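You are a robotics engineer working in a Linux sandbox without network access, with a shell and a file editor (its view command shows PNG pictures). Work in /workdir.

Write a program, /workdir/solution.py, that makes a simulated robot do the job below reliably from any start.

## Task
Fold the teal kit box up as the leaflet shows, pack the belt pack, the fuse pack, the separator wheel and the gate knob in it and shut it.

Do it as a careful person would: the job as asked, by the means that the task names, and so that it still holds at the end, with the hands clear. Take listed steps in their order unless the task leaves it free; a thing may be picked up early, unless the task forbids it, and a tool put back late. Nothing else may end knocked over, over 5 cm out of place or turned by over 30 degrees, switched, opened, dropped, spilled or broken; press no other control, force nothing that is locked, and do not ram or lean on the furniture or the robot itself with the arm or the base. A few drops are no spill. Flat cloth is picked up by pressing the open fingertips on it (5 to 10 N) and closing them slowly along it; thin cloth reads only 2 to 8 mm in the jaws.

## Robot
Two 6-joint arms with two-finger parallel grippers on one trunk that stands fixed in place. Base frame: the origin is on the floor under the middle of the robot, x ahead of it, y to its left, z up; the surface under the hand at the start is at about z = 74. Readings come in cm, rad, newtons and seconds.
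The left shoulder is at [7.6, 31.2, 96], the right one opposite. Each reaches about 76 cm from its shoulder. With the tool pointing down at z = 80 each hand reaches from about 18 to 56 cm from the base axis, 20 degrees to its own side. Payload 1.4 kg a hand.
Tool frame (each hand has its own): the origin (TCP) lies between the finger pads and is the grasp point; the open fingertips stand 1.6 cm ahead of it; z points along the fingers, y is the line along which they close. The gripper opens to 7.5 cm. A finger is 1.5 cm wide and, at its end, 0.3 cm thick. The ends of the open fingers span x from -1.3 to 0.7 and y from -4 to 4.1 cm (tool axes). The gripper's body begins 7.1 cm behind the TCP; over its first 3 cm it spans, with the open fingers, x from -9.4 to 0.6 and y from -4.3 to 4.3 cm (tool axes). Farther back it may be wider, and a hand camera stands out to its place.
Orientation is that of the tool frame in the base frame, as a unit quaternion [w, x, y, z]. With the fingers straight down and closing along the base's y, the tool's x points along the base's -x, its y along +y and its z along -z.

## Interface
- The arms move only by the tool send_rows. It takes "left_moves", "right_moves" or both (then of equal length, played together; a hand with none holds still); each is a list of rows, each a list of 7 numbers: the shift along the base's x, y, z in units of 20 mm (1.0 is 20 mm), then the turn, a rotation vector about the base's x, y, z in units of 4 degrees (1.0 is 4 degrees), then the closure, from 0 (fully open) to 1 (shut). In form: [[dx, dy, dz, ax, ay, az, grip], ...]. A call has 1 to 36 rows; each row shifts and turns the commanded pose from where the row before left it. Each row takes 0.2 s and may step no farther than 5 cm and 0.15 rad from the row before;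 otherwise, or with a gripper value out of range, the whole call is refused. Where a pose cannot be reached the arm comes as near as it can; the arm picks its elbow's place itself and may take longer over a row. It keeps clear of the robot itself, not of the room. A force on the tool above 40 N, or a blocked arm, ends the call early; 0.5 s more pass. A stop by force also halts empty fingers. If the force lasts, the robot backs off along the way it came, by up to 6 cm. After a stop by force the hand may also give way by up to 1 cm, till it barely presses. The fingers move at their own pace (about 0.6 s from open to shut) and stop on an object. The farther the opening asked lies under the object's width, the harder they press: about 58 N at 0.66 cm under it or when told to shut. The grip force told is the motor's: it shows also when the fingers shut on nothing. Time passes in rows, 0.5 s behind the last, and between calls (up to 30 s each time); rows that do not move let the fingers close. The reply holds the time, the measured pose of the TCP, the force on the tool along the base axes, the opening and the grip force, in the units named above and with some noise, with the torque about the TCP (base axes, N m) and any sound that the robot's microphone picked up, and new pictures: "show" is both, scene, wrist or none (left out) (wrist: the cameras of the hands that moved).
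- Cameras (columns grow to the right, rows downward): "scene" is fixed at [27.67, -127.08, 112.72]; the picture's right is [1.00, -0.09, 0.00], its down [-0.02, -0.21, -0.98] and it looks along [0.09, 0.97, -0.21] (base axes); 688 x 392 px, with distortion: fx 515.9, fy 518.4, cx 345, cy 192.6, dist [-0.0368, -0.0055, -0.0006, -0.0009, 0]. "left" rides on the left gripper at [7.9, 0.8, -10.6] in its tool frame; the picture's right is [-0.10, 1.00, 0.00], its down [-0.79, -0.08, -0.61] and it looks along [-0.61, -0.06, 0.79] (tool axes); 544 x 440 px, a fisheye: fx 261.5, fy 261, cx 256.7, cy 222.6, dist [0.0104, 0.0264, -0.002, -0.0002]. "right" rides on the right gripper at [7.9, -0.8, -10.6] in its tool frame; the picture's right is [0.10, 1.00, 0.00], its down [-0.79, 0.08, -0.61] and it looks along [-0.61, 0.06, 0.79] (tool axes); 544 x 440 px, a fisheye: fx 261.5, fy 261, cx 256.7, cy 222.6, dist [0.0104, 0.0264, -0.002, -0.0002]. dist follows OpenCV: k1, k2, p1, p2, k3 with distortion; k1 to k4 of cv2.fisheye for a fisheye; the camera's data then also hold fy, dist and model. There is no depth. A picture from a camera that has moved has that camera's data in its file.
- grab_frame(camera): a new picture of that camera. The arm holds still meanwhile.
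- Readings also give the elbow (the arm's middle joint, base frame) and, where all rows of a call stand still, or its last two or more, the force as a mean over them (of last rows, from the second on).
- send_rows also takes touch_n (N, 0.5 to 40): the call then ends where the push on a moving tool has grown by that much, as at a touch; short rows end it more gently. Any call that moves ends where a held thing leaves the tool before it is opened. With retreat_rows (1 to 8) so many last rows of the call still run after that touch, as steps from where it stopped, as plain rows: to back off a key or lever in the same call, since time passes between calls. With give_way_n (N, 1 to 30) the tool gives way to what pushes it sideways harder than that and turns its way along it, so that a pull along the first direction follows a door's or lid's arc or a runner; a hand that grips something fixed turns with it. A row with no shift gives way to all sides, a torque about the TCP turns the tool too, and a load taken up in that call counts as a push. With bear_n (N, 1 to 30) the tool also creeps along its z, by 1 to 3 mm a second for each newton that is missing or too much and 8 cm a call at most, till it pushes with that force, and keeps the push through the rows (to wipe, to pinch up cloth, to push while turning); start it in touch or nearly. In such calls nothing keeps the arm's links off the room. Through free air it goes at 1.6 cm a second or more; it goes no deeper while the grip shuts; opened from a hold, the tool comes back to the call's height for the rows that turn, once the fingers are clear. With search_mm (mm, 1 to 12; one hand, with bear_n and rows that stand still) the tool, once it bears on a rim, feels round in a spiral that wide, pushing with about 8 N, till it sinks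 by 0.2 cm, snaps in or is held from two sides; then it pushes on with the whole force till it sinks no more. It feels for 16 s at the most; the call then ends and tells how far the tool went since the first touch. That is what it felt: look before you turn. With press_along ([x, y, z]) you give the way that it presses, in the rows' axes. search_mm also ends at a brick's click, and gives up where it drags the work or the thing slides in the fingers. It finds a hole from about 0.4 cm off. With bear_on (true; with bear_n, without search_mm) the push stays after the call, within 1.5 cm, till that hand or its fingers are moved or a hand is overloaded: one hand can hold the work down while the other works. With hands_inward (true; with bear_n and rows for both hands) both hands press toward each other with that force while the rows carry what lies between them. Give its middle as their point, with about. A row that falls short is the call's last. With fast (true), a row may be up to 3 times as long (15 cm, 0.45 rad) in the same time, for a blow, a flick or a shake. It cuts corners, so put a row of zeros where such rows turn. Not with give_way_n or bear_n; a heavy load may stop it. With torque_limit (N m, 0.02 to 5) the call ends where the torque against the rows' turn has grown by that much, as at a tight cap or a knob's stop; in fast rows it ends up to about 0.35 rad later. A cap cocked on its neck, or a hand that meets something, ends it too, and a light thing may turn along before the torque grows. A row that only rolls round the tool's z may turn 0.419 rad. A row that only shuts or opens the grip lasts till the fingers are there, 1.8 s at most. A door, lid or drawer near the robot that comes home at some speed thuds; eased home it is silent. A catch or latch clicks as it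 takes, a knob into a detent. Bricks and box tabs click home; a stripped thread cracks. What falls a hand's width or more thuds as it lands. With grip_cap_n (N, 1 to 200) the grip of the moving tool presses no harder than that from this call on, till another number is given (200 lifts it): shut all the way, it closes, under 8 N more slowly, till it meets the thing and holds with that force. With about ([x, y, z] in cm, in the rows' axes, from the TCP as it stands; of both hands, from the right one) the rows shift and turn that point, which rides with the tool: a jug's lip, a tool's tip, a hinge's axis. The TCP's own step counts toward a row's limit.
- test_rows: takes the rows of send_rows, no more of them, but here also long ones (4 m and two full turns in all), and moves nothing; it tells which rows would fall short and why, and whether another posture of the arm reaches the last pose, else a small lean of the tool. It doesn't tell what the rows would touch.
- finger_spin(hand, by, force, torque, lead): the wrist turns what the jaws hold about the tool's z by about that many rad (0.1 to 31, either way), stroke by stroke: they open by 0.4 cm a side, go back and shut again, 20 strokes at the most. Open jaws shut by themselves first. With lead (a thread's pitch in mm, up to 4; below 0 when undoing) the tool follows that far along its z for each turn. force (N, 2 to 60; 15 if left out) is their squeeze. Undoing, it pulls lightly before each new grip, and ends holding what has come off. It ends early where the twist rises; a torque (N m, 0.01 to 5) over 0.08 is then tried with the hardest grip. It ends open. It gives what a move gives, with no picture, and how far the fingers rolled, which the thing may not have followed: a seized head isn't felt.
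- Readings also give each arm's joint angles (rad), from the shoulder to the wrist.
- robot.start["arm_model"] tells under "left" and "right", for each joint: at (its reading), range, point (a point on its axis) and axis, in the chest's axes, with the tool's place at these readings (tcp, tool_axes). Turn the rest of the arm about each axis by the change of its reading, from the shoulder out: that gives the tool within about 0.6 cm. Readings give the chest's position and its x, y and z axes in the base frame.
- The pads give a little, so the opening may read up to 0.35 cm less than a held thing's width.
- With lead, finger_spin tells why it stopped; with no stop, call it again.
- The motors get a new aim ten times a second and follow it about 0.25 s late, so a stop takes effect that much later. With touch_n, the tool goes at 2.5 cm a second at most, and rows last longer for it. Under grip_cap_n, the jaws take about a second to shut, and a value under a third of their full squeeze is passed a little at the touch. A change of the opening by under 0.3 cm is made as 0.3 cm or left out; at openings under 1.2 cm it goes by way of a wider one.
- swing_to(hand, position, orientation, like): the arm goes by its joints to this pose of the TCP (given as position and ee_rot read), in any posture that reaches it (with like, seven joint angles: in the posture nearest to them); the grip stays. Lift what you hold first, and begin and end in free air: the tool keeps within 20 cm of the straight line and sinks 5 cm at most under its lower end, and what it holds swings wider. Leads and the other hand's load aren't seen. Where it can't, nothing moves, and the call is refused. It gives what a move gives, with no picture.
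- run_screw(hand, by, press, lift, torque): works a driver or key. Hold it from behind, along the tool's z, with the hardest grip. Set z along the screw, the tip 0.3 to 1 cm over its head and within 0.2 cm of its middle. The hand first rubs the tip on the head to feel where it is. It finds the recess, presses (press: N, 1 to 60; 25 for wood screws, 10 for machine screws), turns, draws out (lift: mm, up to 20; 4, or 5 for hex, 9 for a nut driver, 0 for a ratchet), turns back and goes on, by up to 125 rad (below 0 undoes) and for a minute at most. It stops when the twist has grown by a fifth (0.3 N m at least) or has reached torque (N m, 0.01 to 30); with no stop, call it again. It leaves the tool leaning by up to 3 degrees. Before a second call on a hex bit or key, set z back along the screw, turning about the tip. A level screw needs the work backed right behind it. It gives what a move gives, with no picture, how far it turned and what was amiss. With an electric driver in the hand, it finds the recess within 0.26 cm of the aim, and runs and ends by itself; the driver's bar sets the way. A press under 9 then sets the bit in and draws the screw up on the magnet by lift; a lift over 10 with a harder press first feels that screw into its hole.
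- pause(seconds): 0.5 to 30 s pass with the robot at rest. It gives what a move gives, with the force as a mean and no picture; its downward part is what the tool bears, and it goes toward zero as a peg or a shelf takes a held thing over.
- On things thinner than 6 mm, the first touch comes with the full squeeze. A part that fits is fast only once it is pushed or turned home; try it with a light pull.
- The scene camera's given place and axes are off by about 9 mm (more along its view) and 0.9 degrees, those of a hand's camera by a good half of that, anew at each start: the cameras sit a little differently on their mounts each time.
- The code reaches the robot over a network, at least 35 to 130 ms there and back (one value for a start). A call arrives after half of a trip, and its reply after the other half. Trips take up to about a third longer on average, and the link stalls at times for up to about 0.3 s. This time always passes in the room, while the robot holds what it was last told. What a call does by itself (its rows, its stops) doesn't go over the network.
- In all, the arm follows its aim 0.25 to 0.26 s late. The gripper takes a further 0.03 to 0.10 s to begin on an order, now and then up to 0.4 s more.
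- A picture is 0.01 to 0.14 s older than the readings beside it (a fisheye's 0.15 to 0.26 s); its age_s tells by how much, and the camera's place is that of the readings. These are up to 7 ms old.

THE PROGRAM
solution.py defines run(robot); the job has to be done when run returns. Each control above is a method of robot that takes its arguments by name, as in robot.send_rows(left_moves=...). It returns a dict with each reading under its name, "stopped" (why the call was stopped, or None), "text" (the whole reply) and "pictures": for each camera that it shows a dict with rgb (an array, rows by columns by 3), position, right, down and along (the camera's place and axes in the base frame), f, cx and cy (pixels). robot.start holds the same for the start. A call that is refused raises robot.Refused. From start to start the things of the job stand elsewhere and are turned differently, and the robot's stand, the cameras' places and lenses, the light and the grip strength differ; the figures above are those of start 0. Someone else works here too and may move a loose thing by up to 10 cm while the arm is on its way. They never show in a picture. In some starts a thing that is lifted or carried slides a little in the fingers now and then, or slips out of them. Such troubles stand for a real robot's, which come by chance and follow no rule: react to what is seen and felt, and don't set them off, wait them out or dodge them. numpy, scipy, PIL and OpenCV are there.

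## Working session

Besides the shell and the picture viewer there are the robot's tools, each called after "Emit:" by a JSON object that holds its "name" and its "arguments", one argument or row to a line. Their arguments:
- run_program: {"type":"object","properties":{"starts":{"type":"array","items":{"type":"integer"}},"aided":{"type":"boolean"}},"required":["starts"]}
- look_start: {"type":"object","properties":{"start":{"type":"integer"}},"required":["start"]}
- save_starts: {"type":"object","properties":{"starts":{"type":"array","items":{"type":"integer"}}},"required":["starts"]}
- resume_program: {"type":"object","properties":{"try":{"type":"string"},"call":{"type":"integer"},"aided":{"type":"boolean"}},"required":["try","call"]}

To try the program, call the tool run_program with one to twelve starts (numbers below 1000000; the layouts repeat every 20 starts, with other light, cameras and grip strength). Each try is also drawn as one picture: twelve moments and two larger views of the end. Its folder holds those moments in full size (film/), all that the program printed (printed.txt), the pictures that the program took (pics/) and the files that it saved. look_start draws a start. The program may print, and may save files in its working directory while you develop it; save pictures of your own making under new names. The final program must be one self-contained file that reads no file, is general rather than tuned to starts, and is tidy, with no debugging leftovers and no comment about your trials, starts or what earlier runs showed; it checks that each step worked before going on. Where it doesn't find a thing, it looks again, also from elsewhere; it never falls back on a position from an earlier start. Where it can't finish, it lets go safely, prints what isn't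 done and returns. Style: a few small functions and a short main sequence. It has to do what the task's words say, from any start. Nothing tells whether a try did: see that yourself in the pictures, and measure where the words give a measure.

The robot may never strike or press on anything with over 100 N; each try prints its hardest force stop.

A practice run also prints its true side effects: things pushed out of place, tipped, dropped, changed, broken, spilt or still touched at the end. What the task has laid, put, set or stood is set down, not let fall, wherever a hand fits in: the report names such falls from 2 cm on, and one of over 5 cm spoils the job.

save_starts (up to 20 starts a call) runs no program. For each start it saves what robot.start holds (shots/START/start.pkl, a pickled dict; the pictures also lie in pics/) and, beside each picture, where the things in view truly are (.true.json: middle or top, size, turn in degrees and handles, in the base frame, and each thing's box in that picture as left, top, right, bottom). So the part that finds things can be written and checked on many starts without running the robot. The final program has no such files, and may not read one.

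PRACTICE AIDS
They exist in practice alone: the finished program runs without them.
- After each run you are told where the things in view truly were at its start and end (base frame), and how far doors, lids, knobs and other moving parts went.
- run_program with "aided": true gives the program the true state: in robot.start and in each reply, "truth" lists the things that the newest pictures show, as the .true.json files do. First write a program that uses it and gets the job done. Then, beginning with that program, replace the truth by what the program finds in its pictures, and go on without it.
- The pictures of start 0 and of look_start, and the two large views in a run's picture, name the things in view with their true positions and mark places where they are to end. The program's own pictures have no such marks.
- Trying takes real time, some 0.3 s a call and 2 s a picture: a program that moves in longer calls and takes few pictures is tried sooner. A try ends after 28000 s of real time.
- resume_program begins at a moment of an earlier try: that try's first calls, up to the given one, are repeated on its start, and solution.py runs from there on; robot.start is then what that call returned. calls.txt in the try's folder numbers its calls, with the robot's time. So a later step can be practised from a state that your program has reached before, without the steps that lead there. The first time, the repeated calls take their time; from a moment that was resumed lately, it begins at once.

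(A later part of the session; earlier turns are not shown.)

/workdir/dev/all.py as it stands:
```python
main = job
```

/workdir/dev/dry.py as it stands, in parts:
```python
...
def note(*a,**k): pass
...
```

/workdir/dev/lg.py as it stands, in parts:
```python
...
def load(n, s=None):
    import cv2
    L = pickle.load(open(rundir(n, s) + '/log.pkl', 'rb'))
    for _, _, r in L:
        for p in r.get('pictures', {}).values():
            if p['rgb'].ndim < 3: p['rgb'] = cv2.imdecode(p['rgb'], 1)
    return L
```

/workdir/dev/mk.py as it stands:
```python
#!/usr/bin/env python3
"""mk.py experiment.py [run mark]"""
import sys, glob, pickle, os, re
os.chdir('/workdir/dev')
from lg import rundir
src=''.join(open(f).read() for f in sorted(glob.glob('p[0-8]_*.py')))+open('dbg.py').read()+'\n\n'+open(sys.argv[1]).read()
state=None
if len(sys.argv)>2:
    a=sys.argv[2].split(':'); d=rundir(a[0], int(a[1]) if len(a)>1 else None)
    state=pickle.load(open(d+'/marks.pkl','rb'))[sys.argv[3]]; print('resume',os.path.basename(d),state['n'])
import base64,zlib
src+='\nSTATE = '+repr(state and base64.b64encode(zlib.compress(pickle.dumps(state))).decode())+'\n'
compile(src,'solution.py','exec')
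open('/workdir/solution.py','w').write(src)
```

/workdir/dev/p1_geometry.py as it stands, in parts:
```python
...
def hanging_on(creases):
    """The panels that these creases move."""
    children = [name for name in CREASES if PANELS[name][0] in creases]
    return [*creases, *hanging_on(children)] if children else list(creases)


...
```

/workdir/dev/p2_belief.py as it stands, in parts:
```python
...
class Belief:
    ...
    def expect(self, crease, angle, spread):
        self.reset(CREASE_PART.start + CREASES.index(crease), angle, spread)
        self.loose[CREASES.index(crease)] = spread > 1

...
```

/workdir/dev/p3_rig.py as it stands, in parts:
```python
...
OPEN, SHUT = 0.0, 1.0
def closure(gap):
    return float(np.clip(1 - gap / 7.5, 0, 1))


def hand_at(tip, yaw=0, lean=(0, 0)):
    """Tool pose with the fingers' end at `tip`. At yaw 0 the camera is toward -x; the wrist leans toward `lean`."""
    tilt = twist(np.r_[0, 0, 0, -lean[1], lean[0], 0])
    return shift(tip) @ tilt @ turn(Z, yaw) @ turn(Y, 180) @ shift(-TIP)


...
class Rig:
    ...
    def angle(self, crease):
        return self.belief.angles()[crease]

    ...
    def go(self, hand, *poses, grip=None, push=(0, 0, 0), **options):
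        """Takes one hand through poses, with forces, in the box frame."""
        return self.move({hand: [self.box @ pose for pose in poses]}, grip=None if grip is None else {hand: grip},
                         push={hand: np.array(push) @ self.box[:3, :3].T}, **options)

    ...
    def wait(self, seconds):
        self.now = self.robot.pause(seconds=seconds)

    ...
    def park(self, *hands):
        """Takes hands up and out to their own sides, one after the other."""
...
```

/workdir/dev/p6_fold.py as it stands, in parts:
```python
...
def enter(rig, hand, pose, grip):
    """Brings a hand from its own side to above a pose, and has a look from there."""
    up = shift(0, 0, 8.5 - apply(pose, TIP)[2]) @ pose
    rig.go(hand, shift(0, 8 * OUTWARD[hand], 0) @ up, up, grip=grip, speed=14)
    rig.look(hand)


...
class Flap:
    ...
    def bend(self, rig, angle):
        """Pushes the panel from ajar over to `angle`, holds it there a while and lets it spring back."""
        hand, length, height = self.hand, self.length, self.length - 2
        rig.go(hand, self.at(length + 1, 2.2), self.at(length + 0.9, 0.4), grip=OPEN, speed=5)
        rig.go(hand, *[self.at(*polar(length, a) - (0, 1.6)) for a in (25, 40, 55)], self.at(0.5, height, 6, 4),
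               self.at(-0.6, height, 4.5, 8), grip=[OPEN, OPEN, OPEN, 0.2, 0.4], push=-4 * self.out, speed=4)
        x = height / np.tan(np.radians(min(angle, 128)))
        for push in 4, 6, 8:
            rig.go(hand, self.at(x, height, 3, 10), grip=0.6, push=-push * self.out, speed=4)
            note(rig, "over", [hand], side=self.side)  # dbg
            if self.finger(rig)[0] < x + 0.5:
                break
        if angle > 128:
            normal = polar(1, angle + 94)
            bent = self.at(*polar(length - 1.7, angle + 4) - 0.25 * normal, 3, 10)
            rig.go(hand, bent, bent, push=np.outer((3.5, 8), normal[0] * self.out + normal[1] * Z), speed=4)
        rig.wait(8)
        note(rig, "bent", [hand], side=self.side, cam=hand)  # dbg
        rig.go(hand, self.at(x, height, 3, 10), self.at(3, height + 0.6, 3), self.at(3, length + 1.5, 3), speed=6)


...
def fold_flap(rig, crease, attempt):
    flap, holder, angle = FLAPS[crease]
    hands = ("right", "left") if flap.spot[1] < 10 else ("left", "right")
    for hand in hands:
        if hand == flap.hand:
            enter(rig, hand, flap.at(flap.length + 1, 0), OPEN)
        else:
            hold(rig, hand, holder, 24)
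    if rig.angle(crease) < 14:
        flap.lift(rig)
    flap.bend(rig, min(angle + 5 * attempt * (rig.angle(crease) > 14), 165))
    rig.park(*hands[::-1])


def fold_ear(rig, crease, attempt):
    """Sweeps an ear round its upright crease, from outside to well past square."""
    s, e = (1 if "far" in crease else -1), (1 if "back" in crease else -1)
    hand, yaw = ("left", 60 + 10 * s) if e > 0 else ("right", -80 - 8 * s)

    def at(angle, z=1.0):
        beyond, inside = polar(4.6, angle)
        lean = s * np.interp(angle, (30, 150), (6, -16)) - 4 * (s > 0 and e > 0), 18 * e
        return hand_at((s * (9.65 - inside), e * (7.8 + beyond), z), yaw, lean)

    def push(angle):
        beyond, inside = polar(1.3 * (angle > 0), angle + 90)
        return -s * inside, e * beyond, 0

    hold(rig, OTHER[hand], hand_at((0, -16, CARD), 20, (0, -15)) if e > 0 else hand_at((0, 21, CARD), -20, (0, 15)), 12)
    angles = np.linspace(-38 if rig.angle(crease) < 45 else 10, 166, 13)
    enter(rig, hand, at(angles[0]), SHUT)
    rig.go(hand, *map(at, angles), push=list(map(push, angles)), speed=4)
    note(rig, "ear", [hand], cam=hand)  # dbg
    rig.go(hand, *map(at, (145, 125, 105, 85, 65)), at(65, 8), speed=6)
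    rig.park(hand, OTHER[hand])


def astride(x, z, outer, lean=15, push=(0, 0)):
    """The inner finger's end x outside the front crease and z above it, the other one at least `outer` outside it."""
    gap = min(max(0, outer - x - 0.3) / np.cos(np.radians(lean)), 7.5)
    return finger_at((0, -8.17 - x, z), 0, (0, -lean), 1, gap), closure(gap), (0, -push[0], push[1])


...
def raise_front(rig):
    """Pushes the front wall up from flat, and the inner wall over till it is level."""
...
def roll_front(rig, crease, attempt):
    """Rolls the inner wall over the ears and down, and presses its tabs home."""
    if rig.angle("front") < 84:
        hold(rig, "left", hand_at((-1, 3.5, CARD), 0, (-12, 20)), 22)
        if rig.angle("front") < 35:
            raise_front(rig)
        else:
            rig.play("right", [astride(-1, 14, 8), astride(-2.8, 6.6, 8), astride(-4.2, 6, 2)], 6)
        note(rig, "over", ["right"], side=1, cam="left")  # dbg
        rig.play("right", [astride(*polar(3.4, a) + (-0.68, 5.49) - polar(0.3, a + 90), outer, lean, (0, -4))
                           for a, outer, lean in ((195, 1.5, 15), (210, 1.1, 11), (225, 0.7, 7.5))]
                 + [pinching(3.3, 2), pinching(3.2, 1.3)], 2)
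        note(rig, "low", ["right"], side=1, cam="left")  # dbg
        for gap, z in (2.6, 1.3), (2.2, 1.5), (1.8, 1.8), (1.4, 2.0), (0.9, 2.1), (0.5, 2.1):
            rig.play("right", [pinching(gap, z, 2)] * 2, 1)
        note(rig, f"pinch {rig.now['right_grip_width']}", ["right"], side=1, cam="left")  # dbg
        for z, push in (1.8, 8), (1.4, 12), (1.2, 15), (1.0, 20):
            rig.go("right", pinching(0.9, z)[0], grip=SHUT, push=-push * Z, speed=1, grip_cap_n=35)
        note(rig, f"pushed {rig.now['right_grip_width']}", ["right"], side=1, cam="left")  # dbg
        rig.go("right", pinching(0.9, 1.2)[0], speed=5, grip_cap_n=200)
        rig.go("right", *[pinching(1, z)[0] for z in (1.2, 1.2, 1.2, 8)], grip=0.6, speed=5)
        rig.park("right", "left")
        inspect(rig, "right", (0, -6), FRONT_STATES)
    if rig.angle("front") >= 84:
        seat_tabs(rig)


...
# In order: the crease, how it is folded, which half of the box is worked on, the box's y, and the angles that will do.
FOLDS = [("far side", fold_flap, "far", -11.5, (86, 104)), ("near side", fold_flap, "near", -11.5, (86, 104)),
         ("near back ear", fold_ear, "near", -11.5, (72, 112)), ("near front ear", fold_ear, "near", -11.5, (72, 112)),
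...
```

Emit:
{"name": "resume_program", "arguments": {
  "try": "054_start7",
  "call": 32,
  "aided": true
}}

```text
start 7: the program ran to its end; ended at 390 s after 184 calls; force stops 0; side effects: none; picture: runs/055_start7/film.png
truly, at the start (base frame, cm): teal kit box middle [33.8, -2.8, 74.1], turned 13.0 degrees; belt pack middle [61.7, 39.8, 74.9], turned -46.0 degrees; teal kit box inside top [33.7, -2.6, 74.3], turned 13.0 degrees; fuse pack middle [41.7, 32.3, 74.8], turned -117.0 degrees; separator wheel middle [29.7, -37.4, 74.9], turned 55.0 degrees; gate knob middle [45.6, -39.8, 75.0], turned 88.0 degrees; teal kit box back wall middle [31.3, 7.9, 74.1], turned to -0.0 degrees (shut 90.0, open 0.0); teal kit box lid middle [29.0, 18.0, 74.1], turned to 0.0 degrees (shut 90.0, open 0.0); teal kit box front wall middle [36.2, -13.4, 74.1], turned to -0.0 degrees (shut 90.0, open 0.0); teal kit box wall top middle [36.9, -16.4, 74.1], turned to -0.0 degrees (shut 90.0, open 0.0); teal kit box left front ear middle [24.1, -16.0, 74.1], turned to -0.0 degrees (shut 90.0, open 0.0); teal kit box right lid wing middle [39.9, 20.9, 74.1], turned to 0.0 degrees (shut 90.0, open 0.0); teal kit box inner wall middle [37.6, -19.4, 74.1], turned to -0.0 degrees (shut 90.0, open 0.0); teal kit box right back ear middle [43.4, 10.5, 74.1], turned to 0.0 degrees (shut 90.0, open 0.0); teal kit box left lid wing middle [17.9, 15.8, 74.1], turned to 0.0 degrees (shut 90.0, open 0.0); teal kit box left side middle [21.7, -5.6, 74.1], turned to 0.0 degrees (shut 90.0, open 0.0)
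truly, at the end (base frame, cm): teal kit box middle [36.5, -10.2, 74.1], turned 1.0 degrees; belt pack middle [51.1, 40.2, 74.9], turned -44.0 degrees; teal kit box inside top [36.5, -10.0, 74.3], turned 1.0 degrees; fuse pack middle [41.1, 35.7, 74.8], turned -111.0 degrees; separator wheel middle [36.0, -37.8, 74.9], turned 56.0 degrees; gate knob middle [45.6, -39.8, 75.0], turned 88.0 degrees; teal kit box lid flap middle [35.8, 21.1, 74.2], turned to 0.1 degrees (shut 90.0, open 0.0); teal kit box inner wall middle [36.9, -27.2, 74.2], turned to 0.0 degrees (shut 90.0, open 0.0); teal kit box wall top middle [36.8, -24.2, 74.2], turned to 0.0 degrees (shut 90.0, open 0.0); teal kit box front wall middle [36.8, -21.1, 74.2], turned to 0.1 degrees (shut 90.0, open 0.0); teal kit box right front ear middle [48.3, -20.2, 76.7], turned to -33.0 degrees (shut 90.0, open 0.0); teal kit box left front ear middle [24.4, -21.2, 74.2], turned to 0.1 degrees (shut 90.0, open 0.0); teal kit box lid middle [36.0, 11.2, 74.2], turned to -0.0 degrees (shut 90.0, open 0.0); teal kit box right lid wing middle [47.3, 11.8, 74.2], turned to 0.5 degrees (shut 90.0, open 0.0); teal kit box left lid wing middle [24.7, 11.2, 74.2], turned to 0.9 degrees (shut 90.0, open 0.0); teal kit box right side middle [46.5, -9.9, 76.9], turned to 82.3 degrees (shut 90.0, open 0.0)
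truly, parts that move: teal kit box back wall turns from 90 (shut) to 0 (open) degrees: -0 at the start, -0 to 0.1 on the way, 0 at the end; teal kit box lid turns from 90 (shut) to 0 (open) degrees: 0 at the start, -0.1 to 0 on the way, -0 at the end; teal kit box front wall turns from 90 (shut) to 0 (open) degrees: -0 at the start, -0 to 0.1 on the way, 0.1 at the end; teal kit box wall top turns from 90 (shut) to 0 (open) degrees: -0 at the start, -0 to -0 on the way, 0 at the end; teal kit box left front ear turns from 90 (shut) to 0 (open) degrees: -0 at the start, -0 to 0.2 on the way, 0.1 at the end; teal kit box right lid wing turns from 90 (shut) to 0 (open) degrees: 0 at the start, 0 to 0.6 on the way, 0.5 at the end; teal kit box inner wall turns from 90 (shut) to 0 (open) degrees: -0 at the start, -0 to -0 on the way, 0 at the end; teal kit box right back ear turns from 90 (shut) to 0 (open) degrees: 0 at the start, -74.1 to 0.3 on the way, -33 at the end
128 box [ 37.3 -11.2   2.3] true ([37.1, -11.4, 74.2], 2.0, 0) |  | 216/212 229/237 222/220 232/241
112 down       r [16.5 -1.3 -0.1] off [ 0.  -0.3  0.3] tilt [-0. -0.] F [-2. -1. 10.]
113 edge       r [14.7 -1.2  0.7] off [-0.3 -0.2 -0.4] tilt [-0.  1.] F [15.  2. -2.]
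114 lifted     r [12.4 -1.2  4.4] off [-0.5 -0.2  0.1] tilt [-0.  1.] F [13. -2.  5.]
118 over       r [ 6.8 -1.4  3.3] off [-0.1 -0.4 -0.2] tilt [-1.  0.] F [10.  2. -1.]
120 bent       r [ 6.  -1.4  2.1] off [-0.4 -0.4  0.2] tilt [-1.  1.] F [ 3. -1. 11.] | fawi=1 fabaea=-47 newi=1 fafrea=-47 fasi=152 ([37.1, -11.5, 74.1], 2.0, 0)
127 seen     t 190 box [ 36.7 -11.1   1.7] true ([36.6, -11.1, 74.1], 2.0, 0) | fasi 86/85 fafrea -22/0 fabaea -22/-0 | 205/207 144/144 89/95 113/147
MARK far_side 128
141 over       r [ 5.6 -1.6  3.6] off [-1.3 -0.6  0.1] tilt [-1.  3.] F [ 6.  1. -2.]
143 bent       r [ 4.9 -1.6  1.9] off [-1.3 -0.6  0.3] tilt [-1.  3.] F [-1. -2. 11.] | fawi=1 fabaea=-74 newi=1 fafrea=-74 fasi=160 ([36.6, -11.1, 74.1], 2.0, 0)
150 seen     t 239 box [ 36.3 -10.7   1.3] true ([36.1, -10.7, 74.1], 1.0, 0) | fasi 89/111 fafrea -42/0 fabaea -41/-0 | 212/250 130/150 84/90 96/152
MARK far_side_ 151
162 over       r [ 5.4 -1.7  3.6] off [-1.5 -0.7  0.1] tilt [-1.  4.] F [ 7.  1. -2.]
164 bent       r [ 5.5 -1.6  1.1] off [-0.6 -0.6 -0.1] tilt [-1.  1.] F [ 0. -0.  5.] | fabaea=-41 newi=1 fafrea=-41 fasi=94 ([36.2, -10.7, 74.1], 1.0, 0)
171 seen     t 287 box [ 36.6 -10.6   1.5] true ([36.4, -10.6, 74.1], 2.0, 0) | fasi 82/112 fafrea -35/0 fabaea -36/-0 | 151/231 102/130 108/148 100/157
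MARK far_side__ 172
184 over       r [ 5.3 -1.5  3.7] off [-1.6 -0.5  0.2] tilt [-2.  4.] F [ 8.  1. -1.]
186 bent       r [ 5.8 -1.4  1.1] off [-0.2 -0.3  0.1] tilt [-1.  1.] F [1. 0. 9.] | fabaea=-39 newi=1 fafrea=-39 ([36.5, -10.7, 74.1], 1.0, 0)
193 seen     t 336 box [ 36.6 -10.3   1.5] true ([36.4, -10.4, 74.1], 2.0, 0) | fasi 82/112 fafrea -34/0 fabaea -34/-0 | 150/232 103/131 108/146 98/154
MARK far_side___ 194
206 over       r [ 5.4 -1.5  3.8] off [-1.5 -0.5  0.3] tilt [-1.  4.] F [5. 1. 0.]
208 bent       r [ 5.7 -1.3  1.1] off [-0.3 -0.3  0.1] tilt [-1.  1.] F [2. 0. 8.] | fabaea=-34 newi=1 fafrea=-34 ([36.5, -10.4, 74.1], 1.0, 0)
215 seen     t 386 box [ 36.7 -10.    1.3] true ([36.5, -10.2, 74.1], 1.0, 0) | fasi 82/82 fafrea -33/0 fabaea -33/-0 | 150/230 104/131 108/147 115/150
MARK far_side____ 216
FAILED ['run:1469', 'job:1365', 'fold:1234'] Failed('the far side does not stay folded')
```

```bash
cd /workdir/dev; cat e23.py | head -70; python3 - <<'E'
import pickle,glob
for n in range(26,53):
    for d in glob.glob('/workdir/runs/%03d_*'%n):
        try: M=pickle.load(open(d+'/marks.pkl','rb'))
        except Exception as e: continue
        for k,m in M.items():
            a=m.get('angles',{})
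            print(n,k,m['n'],' '.join("%s=%.0f"%("".join(w[:2] for w in c.split()),v) for c,v in a.items() if abs(v)>2))
E
```

```text
def roll_way(front):
    """(pose, push, grip) for the shut fingers pushing the front flap up, over and down."""
    def at(x, z, lean, outer=0.7):
        gap = max(0, outer - x - 0.3) / np.cos(np.radians(lean))
        return finger_at(front.spot + x * front.out + z * Z, 0, (0, -lean), 1, gap), 1 - gap / 7.5
    def force(angle, n):
        x, z = polar(n, angle + 90)
        return x * front.out + z * Z
    L = front.length
    up = [(*at(*polar(L, a) - (-0.3, 1.8), 15), -3 * front.out) for a in (20, 35, 50, 65, 80, 90)]
    over = [(*at(*polar(4.3, a) + (0, 5.6), 15), force(a, 5)) for a in (105, 120, 135, 150, 165, 180)]
    down = [(*at(*polar(3.7, a) + (-0.68, 5.49) - polar(0.3, a + 90), np.interp(a, (195, 255), (15, 0)), np.interp(a, (195, 255), (0.5, 0.25))),
             -4 * Z * (a < 250)) for a in (195, 210, 225, 240, 255, 270)]
    return at, up, over, down


def play(rig, hand, way, speed):
    poses, grips, pushes = zip(*way)
    return rig.go(hand, *poses, grip=grips, push=pushes, speed=speed)



def nudge(rig, s):
    def at(out, z):
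        return hand_at((s * (9.65 + out), -7, z), 90, (0, -25))
    rig.go("right", at(3, 7.5), grip=SHUT, speed=10)
    rig.go("right", at(3, 3.5), at(1.2, 3.5), at(0.3, 3.5), push=[0 * X, 0 * X, -4 * s * X], speed=4)
    rig.now = rig.robot.pause(seconds=2)
    note(rig, "nudge", ["right"], cam="right")
    rig.go("right", at(0.8, 3.5), at(2, 3.5), at(2, 7.5), speed=3)
    note(rig, "nudged", ["right"], cam="right")


def main(rig):
    front = Flap("front", "right", (0, -8.17), (0, -1), 11.43, 12, hand_at((-1, 3.5, CARD), 0, (-12, 20)))
    enter(rig, "left", front.holder, SHUT); hold(rig, "left", front.holder, 22)
    enter(rig, "right", hand_at((11, -12, 8), 90, (0, -25)), SHUT)
    for s in 1, -1:
        nudge(rig, s)
    mark(rig, "nudged")
    rim = Flap("rim", "right", (0, -13.66), (0, -1), 5.94, 12, None)
    rig.go("right", hand_at((-5, -15, 8), 40, (0, -15)), rim.at(7, 7), grip=OPEN)
    print(lift_edge(rig, rim))
    note(rig, "ajar", ["right"], cam="right")
    mark(rig, "ajar")
    at, up, over, down = roll_way(front)
    rig.go("right", front.at(13, 6), speed=6)
    rig.go("right", at(13.5, 6, 15)[0], grip=SHUT, speed=6)
    rig.go("right", at(13, 0.2, 15)[0], speed=5)
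    rig.go("right", at(11.3, 0.2, 15)[0], push=-3 * front.out, speed=3)
    play(rig, "right", up[:4], 4)
    note(rig, "up2", ["right"], cam="left", side=1)
    play(rig, "right", up[4:], 4)
    note(rig, "up", ["right"], cam="right left", side=1); mark(rig, "up")
    play(rig, "right", over[:3], 3)
    note(rig, "over1", ["right"], cam="left", side=1)
    play(rig, "right", over[3:], 3)
    note(rig, "over2", ["right"], cam="right left", side=1); mark(rig, "over")
    play(rig, "right", down[:3], 2)
    note(rig, "down1", ["right"], cam="left", side=1)
    play(rig, "right", down[3:], 2)
    note(rig, "down2", ["right"], cam="right left scene", side=1); mark(rig, "down")
    print(rig.now["right_grip_width"], rig.now["right_finger_force"])
26 drag 74 fasi=81
26 near 86 fasi=81
27 drag 68 fasi=82
27 near 90 nesi=20 fasi=57
29 near 82 fasi=82
30 near 89 nesi=80 fasi=81
31 back 115 fabaea=84 nesi=78 fasi=82 nebaea=79
31 ears 139 nefrea=83 fabaea=84 nesi=78 fafrea=82 fasi=78 nebaea=78
32 ajar 152 ri=14 nefrea=83 fabaea=84 nesi=78 fafrea=82 fasi=78 nebaea=78
32 up 158 ri=14 nefrea=83 fabaea=84 nesi=78 fafrea=82 fasi=78 nebaea=78
32 over 163 ri=14 nefrea=83 fabaea=84 nesi=78 fafrea=82 fasi=78 nebaea=78
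32 down 169 ri=14 nefrea=83 fabaea=84 nesi=78 fafrea=82 fasi=78 nebaea=78
33 up 164 fr=72 ri=35 nefrea=85 in=8 fabaea=84 nesi=77 fafrea=85 fasi=78 nebaea=78
33 over 169 fr=92 ri=31 nefrea=99 in=48 fabaea=84 nesi=79 fafrea=98 fasi=79 nebaea=78
33 down 175 fr=92 ri=25 nefrea=98 in=69 fabaea=84 nesi=80 fafrea=98 fasi=80 nebaea=78
34 sides 138 nefrea=-11 fabaea=-16 nesi=86 fafrea=-16 fasi=88 nebaea=-11
35 back 161 nefrea=-12 nesi=87 fafrea=-16 fasi=88
35 ears 186 nefrea=-5 nesi=87 fasi=88 nebaea=-5
36 near 174 nefrea=88 fabaea=-16 nesi=82 fafrea=-16 fasi=88 nebaea=88
36 drag 189 nefrea=88 fabaea=-16 nesi=82 fafrea=-16 fasi=88 nebaea=87
36 ears 225 nefrea=88 fabaea=89 nesi=82 fafrea=89 fasi=77 nebaea=87
37 nudged 243 nefrea=88 fabaea=89 nesi=87 fafrea=89 fasi=89 nebaea=87
37 ajar 251 ri=13 nefrea=88 in=5 fabaea=89 nesi=87 fafrea=89 fasi=89 nebaea=87
37 up 260 fr=78 ri=23 nefrea=88 in=11 fabaea=89 nesi=87 fafrea=89 fasi=89 nebaea=87
37 over 265 fr=90 ri=86 nefrea=90 in=6 fabaea=89 nesi=89 fafrea=90 fasi=89 nebaea=87
37 down 271 fr=90 ri=93 nefrea=91 in=6 fabaea=89 nesi=90 fafrea=91 fasi=90 nebaea=87
38 over 265 fr=90 ri=72 nefrea=90 in=17 fabaea=89 nesi=88 fafrea=90 fasi=89 nebaea=87
38 down 271 fr=89 ri=97 nefrea=90 in=51 fabaea=89 nesi=90 fafrea=90 fasi=90 nebaea=87
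39 down 268 fr=89 ri=96 nefrea=90 in=65 fabaea=89 nesi=90 fafrea=90 fasi=90 nebaea=87
39 locked 280 fr=39 ri=44 nefrea=88 in=31 fabaea=89 nesi=87 fafrea=89 fasi=89 nebaea=87
40 low 268 fr=89 ri=97 nefrea=90 in=54 fabaea=89 nesi=90 fafrea=90 fasi=90 nebaea=87
40 pinched 280 fr=90 ri=72 nefrea=90 in=108 fabaea=89 nesi=88 fafrea=90 fasi=88 nebaea=87
40 locked 289 fr=52 ri=54 nefrea=88 in=60 fabaea=88 nesi=87 fafrea=89 fasi=88 nebaea=87
41 pushed 288 fr=90 ri=73 nefrea=90 in=107 fabaea=89 nesi=88 fafrea=90 fasi=88 nebaea=87
41 locked 295 fr=90 ri=76 nefrea=90 in=103 fabaea=89 nesi=88 fafrea=90 fasi=88 nebaea=87
42 locked 311 fr=90 ri=76 nefrea=90 in=103 fabaea=89 nesi=88 fafrea=90 fasi=88 nebaea=87
43 locked 339 fr=90 ri=90 nefrea=90 in=90 fabaea=89 nesi=89 fafrea=90 fasi=89 nebaea=87
44 far 366 fr=90 ri=90 nefrea=90 fawi=103 in=90 fabaea=89 nesi=89 fafrea=90 fasi=89 nebaea=87
44 drag 380 fr=90 ri=90 nefrea=90 fawi=103 in=90 fabaea=89 nesi=89 fafrea=90 fasi=89 nebaea=87
44 near 402 fr=90 ri=90 nefrea=90 fawi=103 in=90 fabaea=89 newi=45 nesi=89 fafrea=90 fasi=89 nebaea=87
44 flap 426 fr=90 ri=90 nefrea=90 fawi=103 in=90 fabaea=89 newi=45 nesi=89 fl=103 fafrea=90 fasi=89 nebaea=87
45 near 409 fr=90 ri=90 nefrea=90 fawi=103 in=90 fabaea=89 newi=96 nesi=89 fafrea=90 fasi=89 nebaea=87
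45 flap 436 fr=90 ri=90 nefrea=90 fawi=103 in=90 fabaea=89 newi=96 nesi=89 fl=101 fafrea=90 fasi=89 nebaea=87
45 drag 451 fr=90 ri=90 nefrea=90 fawi=103 in=90 fabaea=89 newi=96 nesi=89 fl=101 fafrea=90 fasi=89 nebaea=87
45 pinched 460 fr=90 ri=90 nefrea=90 fawi=103 in=90 fabaea=89 newi=95 nesi=89 fl=101 fafrea=90 fasi=89 nebaea=87
45 up 470 ba=59 li=7 fr=90 ri=90 nefrea=90 fawi=103 in=90 fabaea=89 newi=95 nesi=89 fl=101 fafrea=90 fasi=89 nebaea=87
45 free 476 ba=18 fr=90 ri=90 nefrea=90 fawi=103 in=90 fabaea=88 newi=95 nesi=89 fl=101 fafrea=90 fasi=89 nebaea=87
46 over 484 ba=90 li=22 fr=89 ri=90 nefrea=90 fawi=103 in=90 fabaea=88 newi=95 nesi=89 fl=98 fafrea=90 fasi=89 nebaea=87
46 pressed 497 ba=32 li=7 fr=90 ri=89 nefrea=90 fawi=102 in=90 fabaea=89 newi=95 nesi=89 fl=106 fafrea=90 fasi=89 nebaea=88
46 free 503 ba=33 li=7 fr=90 ri=89 nefrea=90 fawi=102 in=90 fabaea=88 newi=95 nesi=89 fl=102 fafrea=90 fasi=89 nebaea=88
47 over 492 ba=90 li=55 fr=90 ri=90 nefrea=90 fawi=103 in=90 fabaea=88 newi=95 nesi=89 fl=101 fafrea=90 fasi=89 nebaea=87
47 pressed 510 ba=89 li=93 fr=90 ri=90 nefrea=90 fawi=103 in=90 fabaea=88 newi=95 nesi=90 fl=101 fafrea=90 fasi=90 nebaea=90
47 free 517 ba=82 li=60 fr=90 ri=90 nefrea=90 fawi=103 in=90 fabaea=88 newi=95 nesi=90 fl=101 fafrea=90 fasi=90 nebaea=89
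48 flap 435 fr=90 ri=90 nefrea=90 fawi=103 in=90 fabaea=89 newi=96 nesi=89 fl=68 fafrea=90 fasi=89 nebaea=87
48 drag 450 fr=90 ri=90 nefrea=90 fawi=103 in=90 fabaea=89 newi=96 nesi=89 fl=67 fafrea=90 fasi=89 nebaea=87
48 ajar 473 fr=90 ri=89 nefrea=90 fawi=103 in=90 fabaea=89 newi=96 nesi=89 fl=59 fafrea=90 fasi=89 nebaea=87
48 over 480 ba=90 li=44 fr=90 ri=89 nefrea=90 fawi=102 in=90 fabaea=89 newi=96 nesi=89 fl=67 fafrea=90 fasi=89 nebaea=87
48 corner 498 ba=90 li=59 fr=90 ri=89 nefrea=90 fawi=102 in=90 fabaea=90 newi=96 nesi=89 fl=77 fafrea=90 fasi=89 nebaea=90
48 tucked 506 ba=89 li=76 fr=90 ri=89 nefrea=90 fawi=102 in=90 fabaea=90 newi=96 nesi=89 fl=79 fafrea=90 fasi=89 nebaea=90
48 shut 525 ba=49 li=40 fr=90 ri=89 nefrea=90 fawi=102 in=90 fabaea=89 newi=96 nesi=89 fl=68 fafrea=90 fasi=89 nebaea=88
49 corner 496 ba=90 li=59 fr=90 ri=89 nefrea=90 fawi=102 in=90 fabaea=90 newi=96 nesi=89 fl=76 fafrea=90 fasi=89 nebaea=90
49 tucked 512 ba=55 li=35 fr=90 ri=89 nefrea=90 fawi=102 in=90 fabaea=89 newi=96 nesi=89 fl=86 fafrea=90 fasi=89 nebaea=88
49 shut 531 ba=48 li=33 fr=90 ri=89 nefrea=90 fawi=102 in=90 fabaea=89 newi=96 nesi=89 fl=68 fafrea=90 fasi=89 nebaea=88
50 over 480 ba=90 li=42 fr=90 ri=89 nefrea=90 fawi=102 in=90 fabaea=90 newi=96 nesi=89 fl=67 fafrea=90 fasi=89 nebaea=87
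50 corner 495 ba=90 li=63 fr=90 ri=89 nefrea=90 fawi=102 in=90 fabaea=90 newi=96 nesi=89 fl=67 fafrea=90 fasi=89 nebaea=90
50 tucked 509 ba=90 li=75 fr=90 ri=89 nefrea=90 fawi=102 in=90 fabaea=90 newi=94 nesi=89 fl=128 fafrea=90 fasi=89 nebaea=90
50 shut 527 ba=88 li=62 fr=90 ri=90 nefrea=90 fawi=102 in=90 fabaea=89 newi=94 nesi=89 fl=72 fafrea=90 fasi=89 nebaea=89
51 corner 495 ba=90 li=64 fr=90 ri=89 nefrea=90 fawi=102 in=90 fabaea=90 newi=96 nesi=89 fl=68 fafrea=90 fasi=89 nebaea=90
51 tucked 507 ba=90 li=72 fr=90 ri=90 nefrea=90 fawi=102 in=90 fabaea=90 newi=96 nesi=89 fl=91 fafrea=90 fasi=89 nebaea=90
51 free 516 ba=85 li=67 fr=90 ri=91 nefrea=90 fawi=102 in=90 fabaea=90 newi=96 nesi=89 fl=55 fafrea=90 fasi=89 nebaea=89
51 shut 524 ba=84 li=66 fr=90 ri=91 nefrea=90 fawi=102 in=90 fabaea=89 newi=96 nesi=89 fl=55 fafrea=90 fasi=89 nebaea=89
52 tucked 511 ba=89 li=83 fr=90 ri=89 nefrea=90 fawi=102 in=90 fabaea=90 newi=96 nesi=89 fl=101 fafrea=90 fasi=89 nebaea=90
52 free 520 ba=89 li=91 fr=90 ri=89 nefrea=90 fawi=102 in=90 fabaea=90 newi=96 nesi=89 fl=89 fafrea=90 fasi=89 nebaea=90
52 shut 528 ba=89 li=91 fr=90 ri=89 nefrea=90 fawi=102 in=90 fabaea=90 newi=96 nesi=89 fl=89 fafrea=90 fasi=89 nebaea=90
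```

```bash
cd /workdir/dev; python3 - <<'E'
s=open('p6_fold.py').read()
s=s.replace("for push in 4, 6, 8:\n            rig.go(hand, self.at(x, height, 3, 10)","for push in 1, 4, 6, 8:\n            rig.go(hand, self.at(x, height, 3, 10)")
s=s.replace("rig.go(hand, self.at(x, height, 3, 10), self.at(3, height + 0.6, 3), self.at(3, length + 1.5, 3), speed=6)",
 "rig.go(hand, self.at(x, height, 3, 10), self.at(0, height, 4, 5), self.at(2, height, 5), self.at(2, length + 1.5, 5),\n               grip=[0.6, closure(4), closure(5), closure(5)], speed=5)")
s=s.replace('''    rig.park(*hands[::-1])


def fold_ear''','''    for ear in hanging_on([crease])[1:]:  # the flat panels bend a side's ears outward as it goes over
        rig.belief.expect(ear, -22, 10)
    rig.park(*hands[::-1])


def fold_ear''')
s=s.replace("np.linspace(-38 if rig.angle(crease) < 45 else 10, 166, 13)","np.linspace(np.clip(rig.angle(crease) - 25, -60, 10), 166, 13)")
s=s.replace('''def astride(''','''def stand_sides(rig):
    """Pushes the side walls upright: folding the ears leaves them leaning outward."""
    def at(s, out, z):
        return hand_at((s * (9.65 + out), -7, z), 90, (0, -25))

    enter(rig, "right", at(1, 3, 0), SHUT)
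    for s in 1, -1:
        rig.go("right", at(s, 3, 8), at(s, 3, 3.5))
        rig.go("right", at(s, 1.2, 3.5), at(s, 0.3, 3.5), push=[0 * X, -4 * s * X], speed=4)
        rig.wait(2)
        note(rig, "nudge", ["right"], cam="right")  # dbg
        rig.go("right", at(s, 0.8, 3.5), at(s, 2, 3.5), at(s, 2, 8), speed=4)
        rig.belief.expect("far side" if s > 0 else "near side", 88, 3)


def astride(''')
s=s.replace('''        if rig.angle("front") < 35:
            raise_front(rig)''','''        if rig.angle("front") < 35:
            stand_sides(rig)
            raise_front(rig)''')
s=s.replace('-11.5, (86, 104)), ("near side", fold_flap, "near", -11.5, (86, 104))','-11.5, (87, 108)), ("near side", fold_flap, "near", -11.5, (87, 108))')
open('p6_fold.py','w').write(s)
E
./dry.py 7 | grep -v "slid\|lid\|_back"; ./mk.py all.py 54 survey
```

```text
start 7
  near wing fold_flap:165>park:161 rows 17 {'apart': (2.2, 0, 'aim', 90, 82)}
  tuck_flap tuck_flap:79>hold:15 rows 1 {'card': (0.7, 0, 'right', 'front')}
  calls 366
resume 054_start7 32
```

Emit:
{"name": "resume_program", "arguments": {
  "try": "054_start7",
  "call": 32,
  "aided": true
}}

```text
start 7: the program ran to its end; ended at 1323 s after 692 calls; force stops 0; side effects: none; picture: runs/056_start7/film.png
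truly, at the start (base frame, cm): teal kit box middle [33.8, -2.8, 74.1], turned 13.0 degrees; belt pack middle [61.7, 39.8, 74.9], turned -46.0 degrees; teal kit box inside top [33.7, -2.6, 74.3], turned 13.0 degrees; fuse pack middle [41.7, 32.3, 74.8], turned -117.0 degrees; separator wheel middle [29.7, -37.4, 74.9], turned 55.0 degrees; gate knob middle [45.6, -39.8, 75.0], turned 88.0 degrees; teal kit box back wall middle [31.3, 7.9, 74.1], turned to -0.0 degrees (shut 90.0, open 0.0); teal kit box lid middle [29.0, 18.0, 74.1], turned to 0.0 degrees (shut 90.0, open 0.0); teal kit box front wall middle [36.2, -13.4, 74.1], turned to -0.0 degrees (shut 90.0, open 0.0); teal kit box wall top middle [36.9, -16.4, 74.1], turned to -0.0 degrees (shut 90.0, open 0.0); teal kit box left front ear middle [24.1, -16.0, 74.1], turned to -0.0 degrees (shut 90.0, open 0.0); teal kit box right lid wing middle [39.9, 20.9, 74.1], turned to 0.0 degrees (shut 90.0, open 0.0); teal kit box inner wall middle [37.6, -19.4, 74.1], turned to -0.0 degrees (shut 90.0, open 0.0); teal kit box right back ear middle [43.4, 10.5, 74.1], turned to 0.0 degrees (shut 90.0, open 0.0); teal kit box left lid wing middle [17.9, 15.8, 74.1], turned to 0.0 degrees (shut 90.0, open 0.0); teal kit box left side middle [21.7, -5.6, 74.1], turned to 0.0 degrees (shut 90.0, open 0.0)
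truly, at the end (base frame, cm): teal kit box middle [38.8, -7.1, 74.1], turned 0.0 degrees; fuse pack middle [33.6, -3.9, 75.1], turned -180.0 degrees; teal kit box inner wall middle [38.9, -20.1, 77.8], turned to 60.6 degrees (shut 90.0, open 0.0); teal kit box lid flap middle [38.9, -14.8, 79.5], turned to 71.1 degrees (shut 90.0, open 0.0); teal kit box wall top middle [38.9, -20.9, 75.1], turned to 44.8 degrees (shut 90.0, open 0.0); teal kit box left front ear middle [31.7, -16.4, 77.0], turned to 59.2 degrees (shut 90.0, open 0.0); teal kit box front wall middle [38.9, -18.0, 74.5], turned to 6.6 degrees (shut 90.0, open 0.0); teal kit box right front ear middle [46.1, -16.3, 77.0], turned to 59.2 degrees (shut 90.0, open 0.0); teal kit box lid middle [38.8, -6.2, 80.6], turned to 85.5 degrees (shut 90.0, open 0.0); teal kit box left lid wing middle [29.7, -6.9, 78.6], turned to 93.1 degrees (shut 90.0, open 0.0); teal kit box back wall middle [38.7, 1.2, 76.9], turned to 87.2 degrees (shut 90.0, open 0.0); teal kit box left back ear middle [31.9, 0.7, 77.0], turned to 89.4 degrees (shut 90.0, open 0.0); teal kit box left side middle [29.1, -7.1, 76.9], turned to 88.6 degrees (shut 90.0, open 0.0); teal kit box right side middle [48.5, -7.0, 76.9], turned to 88.6 degrees (shut 90.0, open 0.0)
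truly, parts that move: teal kit box back wall turns from 90 (shut) to 0 (open) degrees: -0 at the start, -0.1 to 90.5 on the way, 87.2 at the end; teal kit box lid turns from 90 (shut) to 0 (open) degrees: 0 at the start, -0.7 to 89.2 on the way, 85.5 at the end; teal kit box front wall turns from 90 (shut) to 0 (open) degrees: -0 at the start, -0.1 to 90 on the way, 6.6 at the end; teal kit box wall top turns from 90 (shut) to 0 (open) degrees: -0 at the start, -0.2 to 97.5 on the way, 44.8 at the end; teal kit box left front ear turns from 90 (shut) to 0 (open) degrees: -0 at the start, -55.1 to 172 on the way, 59.2 at the end; teal kit box right lid wing turns from 90 (shut) to 0 (open) degrees: 0 at the start, 0 to 172 on the way, 102.5 at the end; teal kit box inner wall turns from 90 (shut) to 0 (open) degrees: -0 at the start, -0 to 110.9 on the way, 60.6 at the end; teal kit box right back ear turns from 90 (shut) to 0 (open) degrees: 0 at the start, -49.9 to 170.5 on the way, 89.5 at the end
1], 1.0, 0)
650 in         r [-0.4 -2.1 10.6] off [-0.4 -0.6 -0.3] tilt [-2.  1.] F [ 5. -3.  1.] | ba=86 li=73 fr=41 ri=55 fawi=102 in=65 newi=94 fl=94 fafrea=87 ([38.3, -5.4, 74.1], 0.0, 0)
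653 in         r [-0.4 -1.9 10.8] off [-0.4 -0.4 -0.1] tilt [-2.  1.] F [ 1. -6.  1.] | ba=86 li=73 fr=41 ri=55 fawi=102 in=65 newi=94 fl=100 fafrea=87 ([38.3, -5.4, 74.1], 0.0, 0)
656 in         r [-0.4 -1.6 10.9] off [-0.4 -0.1 -0. ] tilt [-1.  1.] F [-3. -6.  0.] | ba=86 li=72 fr=41 ri=55 fawi=102 in=65 newi=94 fl=105 fafrea=87 ([38.3, -5.4, 74.1], 0.0, 0)
659 tucked     r [-0.4 -2.8  7.7] off [-0.4 -0.   0.1] tilt [-1.  1.] F [-1. -3.  3.] | ba=87 li=85 fr=40 ri=55 fawi=102 in=68 newi=93 fl=98 fafrea=87 ([38.3, -5.2, 74.1], 0.0, 0)
663 home       r [ 0.  -2.7  5.8] off [0.  0.3 0.2] tilt [0. 0.] F [-2.  2.  4.] | ba=90 li=89 ri=55 nefrea=60 fawi=102 in=70 newi=93 fl=71 fafrea=60 ([38.3, -5.5, 74.1], 0.0, 0)
672 seen     t 1225 box [39.2 -7.   0.4] true ([38.3, -5.6, 74.1], 0.0, 0) | fr 6/51 ri 50/-32 in 61/145 ba 87/63 li 86/111 fl 70/58 nesi 89/102 newi 93/94 nefrea 59/90 nebaea 89/90 fasi 89/91 fafrea 59/83 fabaea 90/91 | 182/156 371/328 152/156 185/194 206/194 163/241 258/293
MARK tuck_flap 673
Again: there is nothing under the fingers.
686 seen     t 1250 box [39.5 -7.9 -0.3] true ([38.7, -6.9, 74.1], 0.0, 0) | fr 7/44 ri 48/-29 in 65/148 ba 87/70 li 86/105 fl 71/58 nesi 89/103 nefrea 60/90 fasi 89/92 fafrea 60/83 fabaea 90/93 | 199/241 125/143 261/281
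MARK tuck_flap_ 687
Again: there is nothing under the fingers.
698 seen     t 1272 box [39.5 -8.1 -0.1] true ([38.7, -7.0, 74.1], 0.0, 0) | fr 7/45 ri 50/-29 in 62/154 ba 87/69 li 86/106 fl 71/57 nesi 89/103 nefrea 59/82 nebaea 89/92 fasi 89/92 fawi 102/100 fafrea 59/63 fabaea 90/94 | 205/235 124/140 266/294
MARK tuck_flap__ 699
Again: there is nothing under the fingers.
711 seen     t 1296 box [39.6 -8.1  0.1] true ([38.8, -7.0, 74.1], 0.0, 0) | fr 7/44 ri 43/-30 in 63/156 ba 87/68 li 86/106 fl 71/55 nesi 89/103 nefrea 59/71 nebaea 89/92 fasi 89/92 fawi 102/98 fafrea 59/59 fabaea 90/94 | 211/246 125/139 267/297
MARK tuck_flap___ 712
Again: there is nothing under the fingers.
723 seen     t 1319 box [39.6 -8.1  0.2] true ([38.8, -7.1, 74.1], 0.0, 0) | fr 7/43 ri 45/-29 in 61/157 ba 87/69 li 86/104 fl 71/53 nesi 89/103 nefrea 59/64 nebaea 89/92 fasi 89/92 fawi 102/96 fabaea 90/94 | 214/245 125/139 270/288
MARK tuck_flap____ 724
FAILED ['run:1488', 'job:1389', 'work_lid:1377'] Failed('the lid does not stay shut')
```

```bash
cd /workdir/dev; sed 's/, 74\.[0-9]\], /] /; s/tilt \[[^]]*\] //' ../runs/056_start7/printed.txt | grep -v "^MARK" | sed -n '1,200p' | awk '$1+0>=80 && $1+0<=420 || $1+0==0' | cut -c1-215
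```

```text
 83 dragged  t 107 box [ 37.  -10.3   4.6] true ([36.9, -10.4] 5.0, 0) |  | 193/189 220/222 216/213 233/245
102 dragged  t 131 box [ 37.3 -11.4   2.1] true ([37.1, -11.5] 2.0, 0) |  | 216/212 229/237 224/222 232/240
116 down       r [16.3 -1.2 -0.1] off [-0.1 -0.2  0.2] F [-7. -3. 12.]
117 edge       r [14.8 -1.2  0.6] off [-0.3 -0.2 -0.5] F [13.  1. -3.]
118 lifted     r [12.6 -1.1  4.4] off [-0.3 -0.1  0. ] F [13. -1.  5.]
122 over       r [ 7.8 -1.2  3.2] off [ 0.9 -0.2 -0.3] F [7. 1. 0.]
123 over       r [ 6.9 -1.2  3.2] off [ 0.  -0.2 -0.3] F [10.  1. -2.]
125 bent       r [ 6.1 -1.3  2. ] off [-0.3 -0.3  0.1] F [ 2. -2.  9.] | fawi=1 fabaea=-50 newi=1 fafrea=-50 fasi=152 ([37.1, -11.6] 2.0, 0)
132 seen     t 195 box [ 36.8 -11.    2. ] true ([36.6, -11.1] 2.0, 0) | fasi 90/90 fafrea -25/-25 fabaea -25/-25 | 206/207 145/147 93/100 188/197
149 dragged  t 216 box [ 39.4 -11.5   1. ] true ([39.2, -11.7] 1.0, 0) |  | 233/228 244/250 242/235 247/251
162 down       l [-16.8   1.2  -0.1] off [-0.4  0.7  0.2] F [-0.  3. 13.]
163 edge       l [-14.6   1.1   0.6] off [ 0.5  0.6 -0.5] F [-8.  3. -5.]
164 lifted     l [-12.6   1.5   4. ] off [ 0.2  1.  -0.3] F [-11.   4.   1.]
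168 over       l [-7.8  0.3  3.8] off [-0.9 -0.2  0.3] F [-5.  5.  6.]
169 over       l [-7.3  0.2  3.7] off [-0.4 -0.3  0.2] F [-7.  4.  1.]
171 bent       l [-6.   0.3  2.3] off [ 0.4 -0.2  0.5] F [-3.  0. 11.] | nefrea=-21 fawi=1 fabaea=-25 newi=1 nesi=144 fafrea=-25 nebaea=-21 ([39.6, -11.6] 0.0, 0)
178 seen     t 278 box [ 39.9 -11.6  -0.3] true ([39.6, -11.6] 0.0, 0) | nesi 85/84 nefrea -9/-8 nebaea -8/-8 | 215/219 115/114 190/199 372/266
191 over       l [-7.3  0.5  3.8] off [-0.4 -0.   0.3] F [-5.  4.  0.]
193 bent       l [-6.   0.6  1.8] off [0.2 0.1 0.2] F [-2. -0. 10.] | nefrea=-55 fawi=1 fabaea=-25 newi=1 nesi=154 fafrea=-25 nebaea=-55 ([39.6, -11.6] 0.0, 0)
200 seen     t 328 box [ 39.9 -11.5  -0.2] true ([39.7, -11.7] 0.0, 0) | nesi 91/91 nefrea -29/-28 nebaea -29/-28 | 209/215 194/103 227/234 381/388
210 ear        l [-8.8  3.5  0.9] off [-0.2  0.1 -0.1] F [ 6. -3. -2.] | nefrea=-29 fawi=1 fabaea=-25 newi=1 nesi=83 fafrea=-25 nebaea=172 ([39.8, -11.8] -1.0, 0)
217 seen     t 368 box [ 40.1 -11.5  -0.3] true ([39.8, -11.8] -1.0, 0) | nesi 83/82 nebaea 90/89 | 274/287 384/324 408/346 430/367
228 ear        r [-8.9 -3.5  0.8] off [-0.4 -0.1 -0.2] F [ 5. -1. -2.] | nefrea=172 fabaea=-25 newi=1 nesi=84 fafrea=-25 ([39.8, -11.8] -1.0, 0)
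235 seen     t 409 box [ 40.8 -11.8   0.7] true ([39.8, -11.7] -1.0, 0) | nesi 84/78 nefrea 89/92 fasi 89/95 fafrea -25/-18 | 312/318 312/237 216/301 231/318
254 dragged  t 434 box [37.5 -9.2  1. ] true ([37.3, -9.4] 1.0, 0) | nesi 84/84 nefrea 89/89 fasi 89/89 fafrea -25/-25 | 250/246 252/265 259/259 271/272
265 ear        l [8.8 3.1 1.5] off [ 0.2 -0.2  0.5] F [-5.  3.  2.] | fawi=1 fabaea=170 newi=1 nesi=84 fafrea=-25 fasi=81 ([37.3, -9.4] 1.0, 0)
272 seen     t 475 box [37.6 -9.2  1.3] true ([37.3, -9.4] 1.0, 0) | fasi 81/81 fabaea 88/87 | 287/309 174/165 174/180 224/231
283 ear        r [ 8.8 -3.1  1.3] off [0.2 0.3 0.3] F [-3. -2.  2.] | fawi=1 fabaea=87 newi=1 nesi=84 fafrea=172 fasi=78 ([37.3, -9.4] 1.0, 0)
290 seen     t 517 box [37.4 -9.2  0.9] true ([37.3, -9.4] 1.0, 0) | fafrea 89/90 | 303/312 104/128 137/146 161/177
303 nudge      r [ 9.7 -7.2  3.2] off [-0.2 -0.2 -0.3] F [10. -0. -1.] | fawi=1 fabaea=87 newi=1 nesi=84 fasi=92 ([37.2, -9.4] 1.0, 0)
308 nudge      r [-10.1  -7.    3.5] off [-0.1 -0.   0. ] F [-9. -2.  3.] | fawi=1 fabaea=87 newi=1 nesi=92 ([37.3, -9.4] 1.0, 0)
315 down       r [  0.1 -20.9  -0.2] off [0.1 0.  0.1] F [-1.  1. 10.]
316 edge       r [  0.1 -19.3   0.7] off [ 0.1  0.3 -0.4] F [  3. -10.  -3.]
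317 lifted     r [  0.1 -17.2   4.4] off [ 0.1  0.1 -0.1] F [  2. -10.   4.]
321 up         r [-0.2 -8.1  9.5] off [-0.2  0.5 -0.1] F [ 1. -2. -1.] | fr=74 ri=24 fawi=1 in=13 fabaea=87 newi=1 nesi=92 ([37.3, -9.4] 1.0, 0)
323 over       r [-0.1 -3.5  5.8] off [-0.1  0.5  0.3] F [0. 0. 5.] | fr=86 ri=75 fawi=1 in=19 fabaea=87 newi=1 nesi=92 ([37.3, -9.4] 1.0, 0)
325 low        r [-0.6 -4.8  1.5] off [0.2 0.2 0.2] F [ 1. -1.  6.] | ri=98 fawi=1 in=53 fabaea=87 newi=1 ([37.3, -9.4] 1.0, 0)
   ! 331 ['stopped in row 3 (right hand): the held thing left the tool; the commanded pose is now the measured one']
333 pinch 0.86 r [-0.5 -7.3  1.9] off [ 0.3  0.2 -0.2] F [ 5.  5. -6.] | ba=1 ri=69 fawi=1 in=111 fabaea=87 newi=1 ([37.3, -9.5] 1.0, 1)
338 pushed 0.86 r [-0.9 -7.4  1.2] off [-0.1 -0.   0.2] F [-1. -1. 28.] | ri=70 fawi=1 in=110 fabaea=87 newi=1 ([37.3, -9.5] 1.0, 0)
346 seen     t 622 box [37.3 -9.2  0.7] true ([37.2, -9.3] 1.0, 0) | fr 90/91 ri 70/81 in 109/1 nesi 91/91 nefrea 90/85 fasi 90/91 fafrea 90/85 | 257/274 122/121 222/240 203/230 293/298
355 seat 0     r [-5.4 -8.2  5.4] off [-0.4  0.1 -0.2] F [-1.  1. 28.] | ri=70 fawi=1 in=108 fabaea=87 newi=1 ([37.2, -9.3] 1.0, 0)
362 seat 0     r [ 4.4 -8.2  5.2] off [-0.6  0.1 -0.4] F [-2.  0. 29.] | ri=70 fawi=1 in=108 fabaea=87 newi=1 ([37.2, -9.3] 1.0, 0)
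368 seen     t 660 box [37.4 -9.2  0.5] true ([37.2, -9.3] 1.0, 0) | ri 70/1 in 108/93 nefrea 90/84 fafrea 90/84 | 216/170 204/196 263/323
380 down       l [14.9 23.3 -0.1] off [-0.2  0.3  0.2] F [ 1.  0. 15.]
381 edge       l [13.5 23.2  0.4] off [-0.3  0.2 -0.5] F [14. -2. -2.]
382 lifted     l [11.8 23.2  3.6] off [-0.2  0.2 -0.1] F [12.  0.  4.]
386 over       l [ 8.6 23.2  2.5] off [ 1.4  0.2 -0.1] F [2. 1. 6.]
387 over       l [ 7.8 23.2  2.3] off [ 0.6  0.2 -0.3] F [1. 2. 1.]
388 over       l [ 6.7 23.2  2.5] off [-0.5  0.2 -0.1] F [4. 0. 2.]
390 bent       l [ 5.8 23.6  0.4] off [-0.8  0.6 -0.7] F [-3.  1.  1.] | ri=70 fawi=71 in=106 fabaea=87 newi=1 ([37.2, -9.2] 1.0, 0)
397 seen     t 721 box [37.2 -9.4  1.5] true ([37.0, -9.7] 1.0, 0) | fr 90/100 ri 70/1 in 106/94 nefrea 90/84 fawi 60/60 fafrea 90/84 | 274/271 144/135 143/184 177/213
410 over       l [ 7.1 23.3  2.6] off [-0.1  0.3  0. ] F [2. 1. 4.]
412 bent       l [ 6.  23.4  0.6] off [-0.4  0.4 -0.3] F [-1.  0.  8.] | ri=70 fawi=172 in=106 fabaea=87 newi=1 ([37.0, -9.7] 2.0, 0)
419 seen     t 770 box [37.  -9.7  2.2] true ([36.8, -10.1] 2.0, 0) | fr 51/85 ri 52/-1 in 65/82 nefrea 89/84 fawi 103/104 fafrea 89/84 | 275/252 145/137 157/142 190/176
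Again: there is nothing under the fingers.
Again: there is nothing under the fingers.
Again: there is nothing under the fingers.
Again: there is nothing under the fingers.
FAILED ['run:1488', 'job:1389', 'work_lid:1377'] Failed('the lid does not stay shut')
```

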